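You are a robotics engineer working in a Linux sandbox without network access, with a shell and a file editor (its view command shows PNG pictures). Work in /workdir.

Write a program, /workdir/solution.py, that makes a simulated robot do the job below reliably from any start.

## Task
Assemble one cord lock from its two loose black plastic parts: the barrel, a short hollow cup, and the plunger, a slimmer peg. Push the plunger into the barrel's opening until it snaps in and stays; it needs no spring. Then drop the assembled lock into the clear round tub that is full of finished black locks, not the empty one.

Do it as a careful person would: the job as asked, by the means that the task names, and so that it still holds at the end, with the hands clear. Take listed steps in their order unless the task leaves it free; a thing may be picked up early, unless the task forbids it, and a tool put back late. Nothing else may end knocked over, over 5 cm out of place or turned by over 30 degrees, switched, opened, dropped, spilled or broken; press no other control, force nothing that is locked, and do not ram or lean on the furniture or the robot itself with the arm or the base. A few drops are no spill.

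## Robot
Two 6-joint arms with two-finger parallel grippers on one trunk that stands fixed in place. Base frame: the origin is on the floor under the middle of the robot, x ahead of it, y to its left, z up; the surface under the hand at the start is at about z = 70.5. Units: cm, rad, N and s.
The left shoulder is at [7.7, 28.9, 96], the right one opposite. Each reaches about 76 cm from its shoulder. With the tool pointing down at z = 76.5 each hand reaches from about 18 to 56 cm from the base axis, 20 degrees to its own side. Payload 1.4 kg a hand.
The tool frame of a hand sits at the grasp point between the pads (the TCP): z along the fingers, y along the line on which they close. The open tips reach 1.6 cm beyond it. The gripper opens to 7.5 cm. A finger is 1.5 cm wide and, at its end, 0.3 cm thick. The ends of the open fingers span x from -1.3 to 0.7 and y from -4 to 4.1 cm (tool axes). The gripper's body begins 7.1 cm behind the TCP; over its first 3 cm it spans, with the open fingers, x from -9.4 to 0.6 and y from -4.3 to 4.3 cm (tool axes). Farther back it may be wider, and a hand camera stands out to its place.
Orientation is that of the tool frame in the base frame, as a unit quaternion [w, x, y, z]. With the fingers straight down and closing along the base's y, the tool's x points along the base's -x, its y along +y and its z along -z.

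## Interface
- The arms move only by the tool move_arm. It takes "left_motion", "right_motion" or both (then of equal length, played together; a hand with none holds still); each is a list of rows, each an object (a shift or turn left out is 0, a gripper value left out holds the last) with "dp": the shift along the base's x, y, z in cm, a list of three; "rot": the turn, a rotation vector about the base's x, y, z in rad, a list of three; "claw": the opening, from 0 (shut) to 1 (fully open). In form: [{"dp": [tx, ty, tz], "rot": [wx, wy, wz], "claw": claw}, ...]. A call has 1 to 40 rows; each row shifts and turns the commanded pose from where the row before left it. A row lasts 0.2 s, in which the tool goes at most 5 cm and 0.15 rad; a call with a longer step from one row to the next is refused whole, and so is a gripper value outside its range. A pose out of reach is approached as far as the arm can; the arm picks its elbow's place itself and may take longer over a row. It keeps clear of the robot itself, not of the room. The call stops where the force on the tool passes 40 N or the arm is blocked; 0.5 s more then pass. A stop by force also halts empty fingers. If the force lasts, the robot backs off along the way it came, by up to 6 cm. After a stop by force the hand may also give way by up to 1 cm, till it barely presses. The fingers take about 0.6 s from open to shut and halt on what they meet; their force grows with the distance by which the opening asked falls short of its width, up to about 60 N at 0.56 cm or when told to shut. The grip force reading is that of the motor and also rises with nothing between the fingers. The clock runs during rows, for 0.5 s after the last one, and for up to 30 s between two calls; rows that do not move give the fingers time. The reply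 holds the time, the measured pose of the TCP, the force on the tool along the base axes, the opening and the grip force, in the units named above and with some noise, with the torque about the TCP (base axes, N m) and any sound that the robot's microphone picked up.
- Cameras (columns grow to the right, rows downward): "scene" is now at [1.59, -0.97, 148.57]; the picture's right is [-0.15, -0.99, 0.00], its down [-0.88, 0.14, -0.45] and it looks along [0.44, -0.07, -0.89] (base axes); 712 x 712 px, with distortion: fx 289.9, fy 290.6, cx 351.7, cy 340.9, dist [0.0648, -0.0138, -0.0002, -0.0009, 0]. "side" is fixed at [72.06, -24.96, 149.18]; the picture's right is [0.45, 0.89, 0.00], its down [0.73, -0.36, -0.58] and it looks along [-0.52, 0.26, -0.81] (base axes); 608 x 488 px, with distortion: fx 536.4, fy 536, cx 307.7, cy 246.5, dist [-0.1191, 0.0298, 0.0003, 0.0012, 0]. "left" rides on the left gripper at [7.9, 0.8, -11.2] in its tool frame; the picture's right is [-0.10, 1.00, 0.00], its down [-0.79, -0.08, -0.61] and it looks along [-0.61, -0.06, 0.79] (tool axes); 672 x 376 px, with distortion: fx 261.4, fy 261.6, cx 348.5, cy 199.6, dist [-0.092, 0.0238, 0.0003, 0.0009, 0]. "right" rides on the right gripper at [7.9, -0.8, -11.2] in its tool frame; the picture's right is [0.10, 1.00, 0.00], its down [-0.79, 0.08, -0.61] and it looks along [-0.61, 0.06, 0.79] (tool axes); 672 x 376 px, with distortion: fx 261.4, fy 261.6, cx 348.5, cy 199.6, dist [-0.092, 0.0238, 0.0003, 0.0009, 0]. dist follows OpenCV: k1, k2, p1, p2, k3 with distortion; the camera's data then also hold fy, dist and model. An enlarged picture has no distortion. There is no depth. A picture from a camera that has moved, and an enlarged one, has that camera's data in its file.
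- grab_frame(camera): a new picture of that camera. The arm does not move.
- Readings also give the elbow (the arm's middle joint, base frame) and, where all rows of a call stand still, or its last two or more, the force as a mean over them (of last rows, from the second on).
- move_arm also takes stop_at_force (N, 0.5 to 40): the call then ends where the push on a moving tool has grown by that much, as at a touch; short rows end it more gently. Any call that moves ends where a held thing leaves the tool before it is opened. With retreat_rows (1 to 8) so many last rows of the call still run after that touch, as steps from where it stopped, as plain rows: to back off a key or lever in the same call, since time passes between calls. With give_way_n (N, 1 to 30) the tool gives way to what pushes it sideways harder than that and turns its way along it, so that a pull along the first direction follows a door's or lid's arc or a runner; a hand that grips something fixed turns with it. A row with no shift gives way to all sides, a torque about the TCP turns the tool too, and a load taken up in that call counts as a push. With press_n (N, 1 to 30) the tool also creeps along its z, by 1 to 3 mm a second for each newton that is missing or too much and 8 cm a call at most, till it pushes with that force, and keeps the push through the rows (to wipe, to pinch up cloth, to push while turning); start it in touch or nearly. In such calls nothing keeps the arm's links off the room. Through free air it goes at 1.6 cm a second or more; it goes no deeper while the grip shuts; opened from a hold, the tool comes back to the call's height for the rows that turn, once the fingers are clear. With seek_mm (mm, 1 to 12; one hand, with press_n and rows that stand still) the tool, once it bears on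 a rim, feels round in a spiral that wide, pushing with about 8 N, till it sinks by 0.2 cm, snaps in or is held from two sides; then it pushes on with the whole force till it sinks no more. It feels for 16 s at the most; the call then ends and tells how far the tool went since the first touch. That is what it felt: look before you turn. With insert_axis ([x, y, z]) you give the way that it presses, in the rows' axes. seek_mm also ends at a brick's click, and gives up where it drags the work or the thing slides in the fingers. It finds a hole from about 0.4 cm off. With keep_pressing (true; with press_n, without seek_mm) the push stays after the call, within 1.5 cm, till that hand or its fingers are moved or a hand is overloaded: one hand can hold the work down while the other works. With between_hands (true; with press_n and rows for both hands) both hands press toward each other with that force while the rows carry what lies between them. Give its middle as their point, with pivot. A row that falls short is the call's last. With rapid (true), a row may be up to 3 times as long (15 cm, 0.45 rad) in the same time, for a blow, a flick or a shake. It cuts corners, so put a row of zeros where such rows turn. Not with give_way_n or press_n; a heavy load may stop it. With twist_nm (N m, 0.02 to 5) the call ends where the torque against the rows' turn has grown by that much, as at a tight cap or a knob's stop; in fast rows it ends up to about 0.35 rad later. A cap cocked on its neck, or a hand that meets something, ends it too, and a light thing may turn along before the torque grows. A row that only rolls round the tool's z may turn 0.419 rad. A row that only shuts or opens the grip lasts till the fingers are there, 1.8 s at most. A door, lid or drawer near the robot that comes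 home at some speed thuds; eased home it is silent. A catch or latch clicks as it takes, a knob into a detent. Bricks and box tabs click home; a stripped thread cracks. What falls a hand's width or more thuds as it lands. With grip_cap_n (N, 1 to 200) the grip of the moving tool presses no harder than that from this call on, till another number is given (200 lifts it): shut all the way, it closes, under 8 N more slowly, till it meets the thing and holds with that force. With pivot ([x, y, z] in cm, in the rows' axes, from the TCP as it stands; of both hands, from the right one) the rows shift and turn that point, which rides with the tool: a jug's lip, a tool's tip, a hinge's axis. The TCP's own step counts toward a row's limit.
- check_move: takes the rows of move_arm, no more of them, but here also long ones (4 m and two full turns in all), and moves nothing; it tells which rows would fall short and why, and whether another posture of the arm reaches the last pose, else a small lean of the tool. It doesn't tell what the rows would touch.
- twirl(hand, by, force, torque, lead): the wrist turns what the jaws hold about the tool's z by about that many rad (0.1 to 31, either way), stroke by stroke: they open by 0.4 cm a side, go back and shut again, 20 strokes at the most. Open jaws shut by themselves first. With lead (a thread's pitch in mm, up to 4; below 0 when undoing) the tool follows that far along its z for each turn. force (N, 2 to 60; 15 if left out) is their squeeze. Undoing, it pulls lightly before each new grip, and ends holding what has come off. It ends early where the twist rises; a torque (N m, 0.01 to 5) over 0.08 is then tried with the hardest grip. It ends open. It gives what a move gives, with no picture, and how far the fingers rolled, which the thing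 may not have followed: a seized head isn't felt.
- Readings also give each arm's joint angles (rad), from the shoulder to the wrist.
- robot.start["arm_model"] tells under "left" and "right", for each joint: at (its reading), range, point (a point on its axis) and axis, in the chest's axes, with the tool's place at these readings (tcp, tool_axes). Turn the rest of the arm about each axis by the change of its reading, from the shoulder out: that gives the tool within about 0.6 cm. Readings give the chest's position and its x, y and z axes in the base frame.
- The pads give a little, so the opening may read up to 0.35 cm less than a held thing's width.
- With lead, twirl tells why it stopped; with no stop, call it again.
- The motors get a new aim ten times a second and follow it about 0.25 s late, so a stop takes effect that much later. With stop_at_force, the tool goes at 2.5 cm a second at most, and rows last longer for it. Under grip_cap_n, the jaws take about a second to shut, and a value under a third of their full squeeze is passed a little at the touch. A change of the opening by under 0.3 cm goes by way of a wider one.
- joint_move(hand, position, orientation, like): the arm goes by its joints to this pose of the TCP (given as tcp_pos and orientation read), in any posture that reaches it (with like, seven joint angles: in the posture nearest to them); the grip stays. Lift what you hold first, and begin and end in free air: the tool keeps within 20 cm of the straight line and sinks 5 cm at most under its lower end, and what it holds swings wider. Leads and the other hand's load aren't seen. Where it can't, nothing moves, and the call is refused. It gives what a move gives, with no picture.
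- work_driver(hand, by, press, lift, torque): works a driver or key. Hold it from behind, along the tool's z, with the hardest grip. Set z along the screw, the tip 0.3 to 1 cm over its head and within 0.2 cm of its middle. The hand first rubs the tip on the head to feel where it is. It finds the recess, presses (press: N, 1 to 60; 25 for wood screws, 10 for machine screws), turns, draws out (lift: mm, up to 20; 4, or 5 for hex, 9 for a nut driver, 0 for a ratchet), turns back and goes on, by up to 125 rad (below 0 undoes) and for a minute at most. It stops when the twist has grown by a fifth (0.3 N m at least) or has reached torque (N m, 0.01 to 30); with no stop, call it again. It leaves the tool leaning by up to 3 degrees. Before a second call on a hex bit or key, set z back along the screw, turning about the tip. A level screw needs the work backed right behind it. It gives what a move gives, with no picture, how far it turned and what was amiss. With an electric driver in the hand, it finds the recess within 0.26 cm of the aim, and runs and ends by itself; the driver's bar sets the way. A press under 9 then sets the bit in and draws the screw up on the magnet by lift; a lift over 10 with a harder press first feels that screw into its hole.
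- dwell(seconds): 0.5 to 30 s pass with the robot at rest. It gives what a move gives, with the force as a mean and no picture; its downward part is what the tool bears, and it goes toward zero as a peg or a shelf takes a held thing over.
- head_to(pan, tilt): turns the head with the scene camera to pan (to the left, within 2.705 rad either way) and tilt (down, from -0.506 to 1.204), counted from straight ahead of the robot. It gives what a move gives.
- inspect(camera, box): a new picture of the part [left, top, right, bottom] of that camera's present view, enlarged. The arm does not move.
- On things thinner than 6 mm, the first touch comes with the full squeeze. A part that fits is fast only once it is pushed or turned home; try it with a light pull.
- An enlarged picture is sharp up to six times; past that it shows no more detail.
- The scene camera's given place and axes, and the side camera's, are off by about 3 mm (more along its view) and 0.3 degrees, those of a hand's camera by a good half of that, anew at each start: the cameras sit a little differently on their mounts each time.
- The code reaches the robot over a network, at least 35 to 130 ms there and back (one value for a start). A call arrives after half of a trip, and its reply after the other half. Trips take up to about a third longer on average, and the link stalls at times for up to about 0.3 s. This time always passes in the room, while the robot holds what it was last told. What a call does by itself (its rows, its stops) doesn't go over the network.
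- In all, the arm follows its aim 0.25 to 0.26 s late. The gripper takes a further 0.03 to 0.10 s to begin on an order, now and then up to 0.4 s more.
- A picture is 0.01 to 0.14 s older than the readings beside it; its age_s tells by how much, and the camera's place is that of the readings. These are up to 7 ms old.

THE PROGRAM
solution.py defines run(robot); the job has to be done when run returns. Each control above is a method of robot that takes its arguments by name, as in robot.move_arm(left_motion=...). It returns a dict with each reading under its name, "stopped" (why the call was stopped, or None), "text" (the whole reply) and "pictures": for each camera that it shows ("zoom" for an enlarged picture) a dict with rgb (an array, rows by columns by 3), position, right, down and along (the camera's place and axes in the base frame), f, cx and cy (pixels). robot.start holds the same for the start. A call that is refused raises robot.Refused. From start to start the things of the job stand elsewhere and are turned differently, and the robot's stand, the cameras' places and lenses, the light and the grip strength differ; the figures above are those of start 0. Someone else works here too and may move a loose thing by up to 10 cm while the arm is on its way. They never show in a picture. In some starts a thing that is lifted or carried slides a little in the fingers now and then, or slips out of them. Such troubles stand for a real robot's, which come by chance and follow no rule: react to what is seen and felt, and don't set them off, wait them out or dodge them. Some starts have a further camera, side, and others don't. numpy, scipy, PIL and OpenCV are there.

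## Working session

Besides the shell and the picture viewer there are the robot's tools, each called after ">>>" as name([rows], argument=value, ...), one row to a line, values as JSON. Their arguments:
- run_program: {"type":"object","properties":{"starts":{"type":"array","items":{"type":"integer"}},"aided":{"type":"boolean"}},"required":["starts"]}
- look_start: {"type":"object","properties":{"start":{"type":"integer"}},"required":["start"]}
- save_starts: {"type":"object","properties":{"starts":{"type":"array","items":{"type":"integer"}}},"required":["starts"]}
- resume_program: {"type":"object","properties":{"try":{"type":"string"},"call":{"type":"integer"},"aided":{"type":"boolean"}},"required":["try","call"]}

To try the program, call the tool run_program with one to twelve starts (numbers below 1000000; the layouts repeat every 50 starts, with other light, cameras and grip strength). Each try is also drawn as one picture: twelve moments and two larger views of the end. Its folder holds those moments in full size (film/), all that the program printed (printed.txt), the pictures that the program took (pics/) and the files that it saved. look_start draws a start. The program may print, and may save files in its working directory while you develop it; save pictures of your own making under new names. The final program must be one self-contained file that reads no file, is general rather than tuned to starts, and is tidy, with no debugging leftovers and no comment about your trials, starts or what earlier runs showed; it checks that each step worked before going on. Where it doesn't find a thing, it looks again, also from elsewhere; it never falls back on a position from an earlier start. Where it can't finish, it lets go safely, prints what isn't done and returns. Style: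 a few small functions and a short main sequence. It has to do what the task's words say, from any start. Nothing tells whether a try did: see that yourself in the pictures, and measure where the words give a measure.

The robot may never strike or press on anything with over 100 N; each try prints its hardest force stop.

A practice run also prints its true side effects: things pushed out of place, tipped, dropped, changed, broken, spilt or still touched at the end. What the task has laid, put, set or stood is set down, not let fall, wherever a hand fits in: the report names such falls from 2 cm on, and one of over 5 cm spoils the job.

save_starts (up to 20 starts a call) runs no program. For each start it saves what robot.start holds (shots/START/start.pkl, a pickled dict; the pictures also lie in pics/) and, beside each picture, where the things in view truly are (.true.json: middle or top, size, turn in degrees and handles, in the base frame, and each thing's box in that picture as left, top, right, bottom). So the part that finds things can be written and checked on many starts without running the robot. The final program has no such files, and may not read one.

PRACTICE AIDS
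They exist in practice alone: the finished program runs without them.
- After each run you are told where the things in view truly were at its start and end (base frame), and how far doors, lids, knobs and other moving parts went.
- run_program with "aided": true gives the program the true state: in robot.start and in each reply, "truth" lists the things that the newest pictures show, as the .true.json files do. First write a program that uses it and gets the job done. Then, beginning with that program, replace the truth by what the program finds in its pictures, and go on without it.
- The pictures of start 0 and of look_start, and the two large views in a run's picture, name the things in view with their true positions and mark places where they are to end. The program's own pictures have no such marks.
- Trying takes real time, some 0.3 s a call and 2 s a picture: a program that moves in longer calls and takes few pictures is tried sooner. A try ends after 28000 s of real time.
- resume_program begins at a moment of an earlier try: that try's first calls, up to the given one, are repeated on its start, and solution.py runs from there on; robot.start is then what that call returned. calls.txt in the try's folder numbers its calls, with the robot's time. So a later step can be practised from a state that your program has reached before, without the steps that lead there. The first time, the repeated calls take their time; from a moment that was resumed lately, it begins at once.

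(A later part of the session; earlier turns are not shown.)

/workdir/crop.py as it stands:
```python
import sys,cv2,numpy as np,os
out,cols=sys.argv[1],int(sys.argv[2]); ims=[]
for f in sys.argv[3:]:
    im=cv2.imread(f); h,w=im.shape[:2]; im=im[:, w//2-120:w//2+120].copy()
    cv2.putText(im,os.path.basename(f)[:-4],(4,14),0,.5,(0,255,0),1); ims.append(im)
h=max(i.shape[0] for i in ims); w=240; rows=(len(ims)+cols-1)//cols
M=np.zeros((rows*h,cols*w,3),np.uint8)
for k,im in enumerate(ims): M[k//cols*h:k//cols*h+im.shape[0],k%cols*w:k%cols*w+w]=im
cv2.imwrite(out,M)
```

>>> run_program(starts=[132,133,134,135,136,137,138,139,110,111,70001,555504])

```text
start 132: the program ran to its end; ended at 126 s after 135 calls; force stops 0; side effects: none; picture: runs/029_start132/film.png
truly, at the start (base frame, cm): lock barrel middle [53.3, 5.0, 71.2], turned 107.0 degrees; tub of cord locks middle [43.9, -20.0, 73.8], turned 62.0 degrees; bag of springs middle [40.4, -40.2, 71.7]; empty clear tub middle [61.2, -15.5, 73.8], turned -90.0 degrees; lock plunger middle [59.5, 0.0, 71.2], turned -90.0 degrees; kitchen scale tare button middle [61.9, -39.0, 72.4], slid to -0.0 (shut 0.0, open 0.2)
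truly, at the end (base frame, cm): lock barrel middle [45.1, -16.3, 74.1], turned 169.0 degrees; tub of cord locks middle [43.9, -20.0, 73.8], turned 62.0 degrees; bag of springs middle [40.4, -40.2, 71.7]; tally count key middle [45.6, -62.7, 72.6], slid to -0.0 (shut 0.0, open 0.2); tally counter middle [47.0, -63.5, 71.5], turned -90.0 degrees
truly, parts that move: kitchen scale tare button slides from 0 (shut) to 2 (open) mm: -0 at the start, -0 to -0 on the way, -0 at the end; tally count key slides from 0 (shut) to 2 (open) mm: -0 at the start, -0 to -0 on the way, -0 at the end; tally reset key slides from 0 (shut) to 2 (open) mm: -0 at the start, -0 to -0 on the way, -0 at the end; lock spring coils slides from 0 (shut) to 7 (open) mm: 0 at the start, 0 to 0 on the way, 0 at the end
Trying again: no barrel is to be seen within reach.
Done: the lock is in the tub of finished locks.

start 133: the program ran to its end; ended at 67 s after 55 calls; force stops 0; side effects: none; picture: runs/029_start133/film.png
truly, at the start (base frame, cm): lock barrel middle [50.9, 8.6, 71.2], turned -80.0 degrees; tub of cord locks middle [41.5, -10.1, 73.8], turned -173.0 degrees; bag of springs middle [40.4, -40.2, 71.7]; empty clear tub middle [61.2, -15.5, 73.8], turned -90.0 degrees; lock plunger middle [59.5, 0.0, 71.2], turned -90.0 degrees
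truly, at the end (base frame, cm): lock barrel middle [39.4, -13.7, 74.3], turned 1.0 degrees; tub of cord locks middle [41.5, -10.1, 73.8], turned -173.0 degrees; bag of springs middle [40.4, -40.2, 71.7]; tally count key middle [45.6, -62.7, 72.6], slid to -0.0 (shut 0.0, open 0.2); tally counter middle [47.0, -63.5, 71.5], turned -90.0 degrees
truly, parts that move: tally count key slides from 0 (shut) to 2 (open) mm: -0 at the start, -0 to -0 on the way, -0 at the end; tally reset key slides from 0 (shut) to 2 (open) mm: -0 at the start, -0 to -0 on the way, -0 at the end; kitchen scale tare button slides from 0 (shut) to 2 (open) mm: -0 at the start, -0 to -0 on the way, -0 at the end; lock spring coils slides from 0 (shut) to 7 (open) mm: 0 at the start, 0 to 0 on the way, 0 at the end
Done: the lock is in the tub of finished locks.

start 134: the program ran to its end; ended at 100 s after 94 calls; force stops 0; side effects: none; picture: runs/029_start134/film.png
truly, at the start (base frame, cm): lock barrel middle [47.7, 15.4, 71.2], turned -35.0 degrees; tub of cord locks middle [30.8, -4.8, 73.8], turned 177.0 degrees; lock plunger middle [54.5, 0.0, 71.2], turned -90.0 degrees; empty clear tub middle [56.2, -15.5, 73.8], turned -90.0 degrees; bag of springs middle [35.4, -40.2, 71.7]
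truly, at the end (base frame, cm): lock barrel middle [31.5, -2.1, 75.1], turned -55.0 degrees; tub of cord locks middle [30.8, -4.8, 73.8], turned 177.0 degrees; bag of springs middle [35.4, -40.2, 71.7]; tally count key middle [40.6, -62.7, 72.6], slid to -0.0 (shut 0.0, open 0.2); tally counter middle [42.0, -63.5, 71.5], turned -90.0 degrees
truly, parts that move: tally count key slides from 0 (shut) to 2 (open) mm: -0 at the start, -0 to -0 on the way, -0 at the end; kitchen scale tare button slides from 0 (shut) to 2 (open) mm: -0 at the start, -0 to -0 on the way, -0 at the end; lock spring coils slides from 0 (shut) to 7 (open) mm: 0 at the start, 0 to 0 on the way, 0 at the end
Done: the lock is in the tub of finished locks.

start 135: the program ran to its end; ended at 78 s after 67 calls; force stops 0; side effects: none; picture: runs/029_start135/film.png
truly, at the start (base frame, cm): lock barrel middle [41.9, 15.2, 71.2], turned 147.0 degrees; tub of cord locks middle [35.6, 0.2, 73.8], turned 95.0 degrees; lock plunger middle [59.5, 0.0, 71.2], turned -90.0 degrees; empty clear tub middle [61.2, -15.5, 73.8], turned -90.0 degrees; bag of springs middle [40.4, -40.2, 71.7]
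truly, at the end (base frame, cm): lock barrel middle [38.2, -4.1, 74.9], turned 178.0 degrees; tub of cord locks middle [35.6, 0.2, 73.8], turned 95.0 degrees; bag of springs middle [40.4, -40.2, 71.7]; tally count key middle [45.6, -62.7, 72.6], slid to -0.0 (shut 0.0, open 0.2); tally counter middle [47.0, -63.5, 71.5], turned -90.0 degrees
truly, parts that move: tally count key slides from 0 (shut) to 2 (open) mm: -0 at the start, -0 to -0 on the way, -0 at the end; lock spring coils slides from 0 (shut) to 7 (open) mm: 0 at the start, 0 to 0 on the way, 0 at the end; kitchen scale tare button slides from 0 (shut) to 2 (open) mm: -0 at the start, -0 to -0 on the way, -0 at the end
Done: the lock is in the tub of finished locks.

start 136: the program ran to its end; ended at 105 s after 109 calls; force stops 0; side effects: spilled 3 ml or g; plunger is still touched; something was spilt; picture: runs/029_start136/film.png
truly, at the start (base frame, cm): lock barrel middle [44.3, 20.6, 71.2], turned -40.0 degrees; tub of cord locks middle [43.2, -5.5, 73.8], turned -81.0 degrees; bag of springs middle [40.4, -35.2, 71.7]; empty clear tub middle [61.2, -10.5, 73.8], turned -90.0 degrees; lock plunger middle [59.5, 5.0, 71.2], turned -90.0 degrees; kitchen scale tare button middle [61.9, -34.0, 72.4], slid to -0.0 (shut 0.0, open 0.2)
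truly, at the end (base frame, cm): lock barrel middle [22.1, 50.8, 102.9], turned 37.0 degrees; tub of cord locks middle [43.2, -5.5, 73.8], turned -81.0 degrees; lock plunger middle [22.0, 50.8, 103.7], turned -3.0 degrees; tally count key middle [45.6, -57.7, 72.6], slid to -0.0 (shut 0.0, open 0.2); bag of springs middle [40.4, -35.2, 71.7]; tally counter middle [47.0, -58.5, 71.5], turned -90.0 degrees
truly, parts that move: kitchen scale tare button slides from 0 (shut) to 2 (open) mm: -0 at the start, -0 to -0 on the way, -0 at the end; tally count key slides from 0 (shut) to 2 (open) mm: -0 at the start, -0 to -0 on the way, -0 at the end; tally reset key slides from 0 (shut) to 2 (open) mm: -0 at the start, -0 to -0 on the way, -0 at the end; lock spring coils slides from 0 (shut) to 7 (open) mm: 0 at the start, 0 to 0 on the way, 0 at the end
Done: the lock is in the tub of finished locks.

start 137: the program ran to its end; ended at 107 s after 110 calls; force stops 0; side effects: none; picture: runs/029_start137/film.png
truly, at the start (base frame, cm): lock barrel middle [65.2, 15.0, 71.2], turned 107.0 degrees; tub of cord locks middle [50.4, -18.0, 73.8], turned -85.0 degrees; bag of springs middle [45.4, -40.2, 71.7]; empty clear tub middle [66.2, -15.5, 73.8], turned -90.0 degrees; lock plunger middle [64.5, 0.0, 71.2], turned -90.0 degrees
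truly, at the end (base frame, cm): lock barrel middle [51.0, -17.6, 75.3], turned 75.0 degrees; tub of cord locks middle [50.4, -18.0, 73.8], turned -85.0 degrees; bag of springs middle [45.4, -40.2, 71.7]; tally count key middle [50.6, -62.7, 72.6], slid to -0.0 (shut 0.0, open 0.2); tally counter middle [52.0, -63.5, 71.5], turned -90.0 degrees
truly, parts that move: tally count key slides from 0 (shut) to 2 (open) mm: -0 at the start, -0 to -0 on the way, -0 at the end; tally reset key slides from 0 (shut) to 2 (open) mm: -0 at the start, -0 to -0 on the way, -0 at the end; kitchen scale tare button slides from 0 (shut) to 2 (open) mm: -0 at the start, -0 to -0 on the way, -0 at the end; lock spring coils slides from 0 (shut) to 7 (open) mm: 0 at the start, 0 to 0 on the way, 0 at the end
Done: the lock is in the tub of finished locks.

start 138: the program ran to its end; ended at 306 s after 300 calls; force stops 0; side effects: none; picture: runs/029_start138/film.png
truly, at the start (base frame, cm): lock barrel middle [56.5, 7.3, 71.2], turned 7.0 degrees; tub of cord locks middle [41.7, -24.4, 73.8], turned -75.0 degrees; bag of springs middle [40.4, -45.2, 71.7]; empty clear tub middle [61.2, -20.5, 73.8], turned -90.0 degrees
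truly, at the end (base frame, cm): lock barrel middle [56.1, 7.6, 71.3], turned 23.0 degrees; tub of cord locks middle [41.7, -24.4, 73.8], turned -75.0 degrees; bag of springs middle [40.4, -45.2, 71.7]; tally count key middle [45.6, -67.7, 72.6], slid to -0.0 (shut 0.0, open 0.2); lock plunger middle [43.3, 27.9, 71.2], turned -50.0 degrees; tally counter middle [47.0, -68.5, 71.5], turned -90.0 degrees
truly, parts that move: tally count key slides from 0 (shut) to 2 (open) mm: -0 at the start, -0 to -0 on the way, -0 at the end; tally reset key slides from 0 (shut) to 2 (open) mm: -0 at the start, -0 to -0 on the way, -0 at the end; kitchen scale tare button slides from 0 (shut) to 2 (open) mm: -0 at the start, -0 to -0 on the way, -0 at the end; lock spring coils slides from 0 (shut) to 7 (open) mm: 0 at the start, 0 to 0 on the way, 0 at the end
MISS 0
Trying again: the barrel has gone from under the plunger.
Trying again: the barrel has gone from under the plunger.
Trying again: the barrel has gone from under the plunger.
Trying again: the barrel has gone from under the plunger.
Trying again: the barrel has gone from under the plunger.
Trying again: the barrel has gone from under the plunger.
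Trying again: the barrel has gone from under the plunger.
Trying again: the barrel has gone from under the plunger.
Trying again: the barrel has gone from under the plunger.
Trying again: the barrel has gone from under the plunger.
Trying again: the barrel has gone from under the plunger.
Trying again: the barrel has gone from under the plunger.
Trying again: the barrel has gone from under the plunger.
Trying again: the barrel has gone from under the plunger.
Set down [ 0.73  2.2  -0.74] 0.7269158688001873 [42.75 27.6  71.5 ] [ 0.65  0.13 -0.75]
Not done: no lock is assembled or in the tub.

start 139: the program ran to its end; ended at 98 s after 89 calls; force stops 0; side effects: none; picture: runs/029_start139/film.png
truly, at the start (base frame, cm): lock barrel middle [60.4, 10.7, 71.2], turned 14.0 degrees; tub of cord locks middle [37.9, -12.1, 73.8], turned -134.0 degrees; bag of springs middle [40.4, -40.2, 71.7]; empty clear tub middle [61.2, -15.5, 73.8], turned -90.0 degrees
truly, at the end (base frame, cm): lock barrel middle [35.7, -15.4, 74.1], turned -33.0 degrees; tub of cord locks middle [37.9, -12.1, 73.8], turned -134.0 degrees; bag of springs middle [40.4, -40.2, 71.7]; tally count key middle [45.6, -62.7, 72.6], slid to -0.0 (shut 0.0, open 0.2); tally counter middle [47.0, -63.5, 71.5], turned -90.0 degrees; lock plunger middle [35.2, -16.1, 74.1], turned 160.0 degrees
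truly, parts that move: tally count key slides from 0 (shut) to 2 (open) mm: -0 at the start, -0 to -0 on the way, -0 at the end; tally reset key slides from 0 (shut) to 2 (open) mm: -0 at the start, -0 to -0 on the way, -0 at the end; kitchen scale tare button slides from 0 (shut) to 2 (open) mm: -0 at the start, -0 to -0 on the way, -0 at the end; lock spring coils slides from 0 (shut) to 7 (open) mm: 0 at the start, 0 to 0 on the way, 0 at the end
Done: the lock is in the tub of finished locks.

start 110: the program ran to its end; ended at 104 s after 116 calls; force stops 0; side effects: none; picture: runs/029_start110/film.png
truly, at the start (base frame, cm): lock barrel middle [46.5, 2.6, 71.2], turned -172.0 degrees; tub of cord locks middle [37.2, -10.6, 73.8], turned -151.0 degrees; lock plunger middle [54.5, 0.0, 71.2], turned -90.0 degrees; bag of springs middle [35.4, -40.2, 71.7]; empty clear tub middle [56.2, -15.5, 73.8], turned -90.0 degrees
truly, at the end (base frame, cm): lock barrel middle [37.6, -9.5, 75.5], turned 179.0 degrees; tub of cord locks middle [37.2, -10.6, 73.8], turned -151.0 degrees; bag of springs middle [35.4, -40.2, 71.7]; tally count key middle [40.6, -62.7, 72.6], slid to -0.0 (shut 0.0, open 0.2); tally counter middle [42.0, -63.5, 71.5], turned -90.0 degrees
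truly, parts that move: tally count key slides from 0 (shut) to 2 (open) mm: -0 at the start, -0 to -0 on the way, -0 at the end; tally reset key slides from 0 (shut) to 2 (open) mm: -0 at the start, -0 to -0 on the way, -0 at the end; kitchen scale tare button slides from 0 (shut) to 2 (open) mm: -0 at the start, -0 to -0 on the way, -0 at the end; lock spring coils slides from 0 (shut) to 7 (open) mm: 0 at the start, 0 to 0 on the way, 0 at the end
Done: the lock is in the tub of finished locks.

start 111: the program ran to its end; ended at 76 s after 67 calls; force stops 0; side effects: none; picture: runs/029_start111/film.png
truly, at the start (base frame, cm): lock barrel middle [51.2, 7.7, 71.2], turned 156.0 degrees; tub of cord locks middle [37.9, -16.4, 73.8], turned 19.0 degrees; bag of springs middle [40.4, -40.2, 71.7]; lock plunger middle [59.5, 0.0, 71.2], turned -90.0 degrees; empty clear tub middle [61.2, -15.5, 73.8], turned -90.0 degrees
truly, at the end (base frame, cm): lock barrel middle [37.5, -15.8, 75.3], turned 131.0 degrees; tub of cord locks middle [37.9, -16.4, 73.8], turned 19.0 degrees; bag of springs middle [40.4, -40.2, 71.7]; tally count key middle [45.6, -62.7, 72.6], slid to -0.0 (shut 0.0, open 0.2); tally counter middle [47.0, -63.5, 71.5], turned -90.0 degrees; lock plunger middle [37.7, -15.5, 76.1], turned -115.0 degrees
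truly, parts that move: tally count key slides from 0 (shut) to 2 (open) mm: -0 at the start, -0 to -0 on the way, -0 at the end; tally reset key slides from 0 (shut) to 2 (open) mm: -0 at the start, -0 to -0 on the way, -0 at the end; kitchen scale tare button slides from 0 (shut) to 2 (open) mm: -0 at the start, -0 to -0 on the way, -0 at the end; lock spring coils slides from 0 (shut) to 7 (open) mm: 0 at the start, 0 to 0 on the way, 0 at the end
Done: the lock is in the tub of finished locks.

start 70001: the program ran to its end; ended at 93 s after 79 calls; force stops 0; side effects: none; picture: runs/029_start70001/film.png
truly, at the start (base frame, cm): lock barrel middle [66.6, 3.7, 71.2], turned 132.0 degrees; tub of cord locks middle [41.3, -19.6, 73.8], turned -46.0 degrees; bag of springs middle [45.4, -45.2, 71.7]; empty clear tub middle [66.2, -20.5, 73.8], turned -90.0 degrees; lock plunger middle [64.5, -5.0, 71.2], turned -90.0 degrees
truly, at the end (base frame, cm): lock barrel middle [42.0, -19.1, 75.3], turned 72.0 degrees; tub of cord locks middle [41.3, -19.6, 73.8], turned -46.0 degrees; bag of springs middle [45.4, -45.2, 71.7]; tally count key middle [50.6, -67.7, 72.6], slid to -0.0 (shut 0.0, open 0.2); lock plunger middle [41.6, -19.4, 75.9], turned -140.0 degrees; tally counter middle [52.0, -68.5, 71.5], turned -90.0 degrees
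truly, parts that move: tally count key slides from 0 (shut) to 2 (open) mm: -0 at the start, -0 to -0 on the way, -0 at the end; tally reset key slides from 0 (shut) to 2 (open) mm: -0 at the start, -0 to -0 on the way, -0 at the end; kitchen scale tare button slides from 0 (shut) to 2 (open) mm: -0 at the start, -0 to -0 on the way, -0 at the end; lock spring coils slides from 0 (shut) to 7 (open) mm: 0 at the start, 0 to 0 on the way, 0 at the end
Done: the lock is in the tub of finished locks.

start 555504: the program ran to its end; ended at 80 s after 78 calls; force stops 0; side effects: none; picture: runs/029_start555504/film.png
truly, at the start (base frame, cm): lock barrel middle [36.3, 8.5, 71.2], turned -168.0 degrees; tub of cord locks middle [31.3, -12.5, 73.8], turned -119.0 degrees; empty clear tub middle [56.2, -15.5, 73.8], turned -90.0 degrees; lock plunger middle [54.5, 0.0, 71.2], turned -90.0 degrees; bag of springs middle [35.4, -40.2, 71.7]; kitchen scale tare button middle [56.9, -39.0, 72.4], slid to -0.0 (shut 0.0, open 0.2)
truly, at the end (base frame, cm): lock barrel middle [31.7, -12.5, 75.4], turned 163.0 degrees; tub of cord locks middle [31.3, -12.5, 73.8], turned -119.0 degrees; bag of springs middle [35.4, -40.2, 71.7]; tally count key middle [40.6, -62.7, 72.6], slid to -0.0 (shut 0.0, open 0.2); tally counter middle [42.0, -63.5, 71.5], turned -90.0 degrees; lock plunger middle [31.7, -12.7, 76.2], turned -124.0 degrees; kitchen scale tare button middle [56.9, -39.0, 72.4], slid to -0.0 (shut 0.0, open 0.2)
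truly, parts that move: kitchen scale tare button slides from 0 (shut) to 2 (open) mm: -0 at the start, -0 to -0 on the way, -0 at the end; tally count key slides from 0 (shut) to 2 (open) mm: -0 at the start, -0 to -0 on the way, -0 at the end; tally reset key slides from 0 (shut) to 2 (open) mm: -0 at the start, -0 to -0 on the way, -0 at the end; lock spring coils slides from 0 (shut) to 7 (open) mm: 0 at the start, 0 to 0 on the way, 0 at the end
Done: the lock is in the tub of finished locks.
```

```bash
cd /workdir; tail -12 runs/029_start136/log.txt | cut -c1-140; grep -h '^tip\|release' runs/029_start136/log.txt; tail -12 runs/029_start136/calls.txt; grep -B2 'Trying' runs/029_start138/log.txt | head -12 | cut -c1-120; grep -B3 'Trying' runs/029_start132/log.txt | cut -c1-120; n=$(grep -B1 'Trying' runs/029_start138/log.txt | grep -o '^ m[0-9]*' | tr -d ' m' | head -2); m=$(grep -B2 'Trying' runs/029_start132/log.txt | grep -o '^ m[0-9]*' | tr -d ' m' | tail -1); python3 crop.py v/a.png 6 $(ls runs/029_start136/*_s.jpg) $(for k in $n; do printf "runs/029_start138/d%03d_m.jpg " $k; done) $(printf runs/029_start132/d%03d_m.jpg $m)
```

```text
entry ahead 0.225 radial 0.055 side 0.030 calls 70 [1.3  0.01 2.26]
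 m18 0.98 barrel [43.8  21.08 69.39] [ 1.5 -2.3 57.2] []
depth 0.547 far -0.001 aside -0.009 share 0.65 angle 7.2 [-0.07 -0.01  0.11]
heard snap 85.3
 m20 1.00 barrel [43.64 21.11 69.47] [ 1.7 -2.  57.2] []
depth 0.705 far -0.063 aside -0.006 share 0.55 angle 0.4 [-0.   -0.    0.01]
pressed 3 [-0.9  0.3  1.7] True
 m22 1.00 barrel [43.62 21.08 73.01] [ 1.7 -2.1 57.2] []
depth 0.695 far -0.019 aside -0.007 share 0.55 angle 0.1 [-0.01  0.    0.01]
tubs again [array([42.75, -5.25, 77.1 ])] [42.75 -5.25 77.1 ]
release [43.19 -5.51 75.94] 69.36578778252398
Done: the lock is in the tub of finished locks.
tip [ 0.22  0.04 -0.04] 0.00545327019098904
release [43.19 -5.51 75.94] 69.36578778252398
98 88.4 s inspect
99 92.4 s move_arm
100 92.5 s grab_frame
101 92.6 s inspect
102 94.0 s move_arm
103 95.5 s move_arm
104 95.6 s inspect
105 97.4 s move_arm
106 99.3 s move_arm
107 104.5 s move_arm
108 104.5 s grab_frame
109 104.6 s inspect
entry ahead 2.131 radial 0.871 side 0.003 calls 65 [ 1.36 -0.14  2.19]
 m27 0.61 barrel [55.68  7.53 70.47] [-1.5  2.4 57.2] []
Trying again: the barrel has gone from under the plunger.
--
lean 0.2
 m31 0.69 barrel [55.95  7.36 70.36] [-0.3  1.4 57.3] []
Trying again: the barrel has gone from under the plunger.
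--
entry ahead 1.590 radial 0.358 side -0.007 calls 80 [ 1.38 -0.13  2.17]
 m38 0.56 barrel [55.85  7.39 70.4 ] [-0.6  2.2 57.3] []
Trying again: the barrel has gone from under the plunger.
--
 held [ 1.4  -0.02  2.49] [-0.49  0.   -0.87] width 0.91
 m9 0.70 barrel [53.66  3.92 71.46] [ 0.2  0.  57.3] []
 m10 0.00 []
Trying again: no barrel is to be seen within reach.
```

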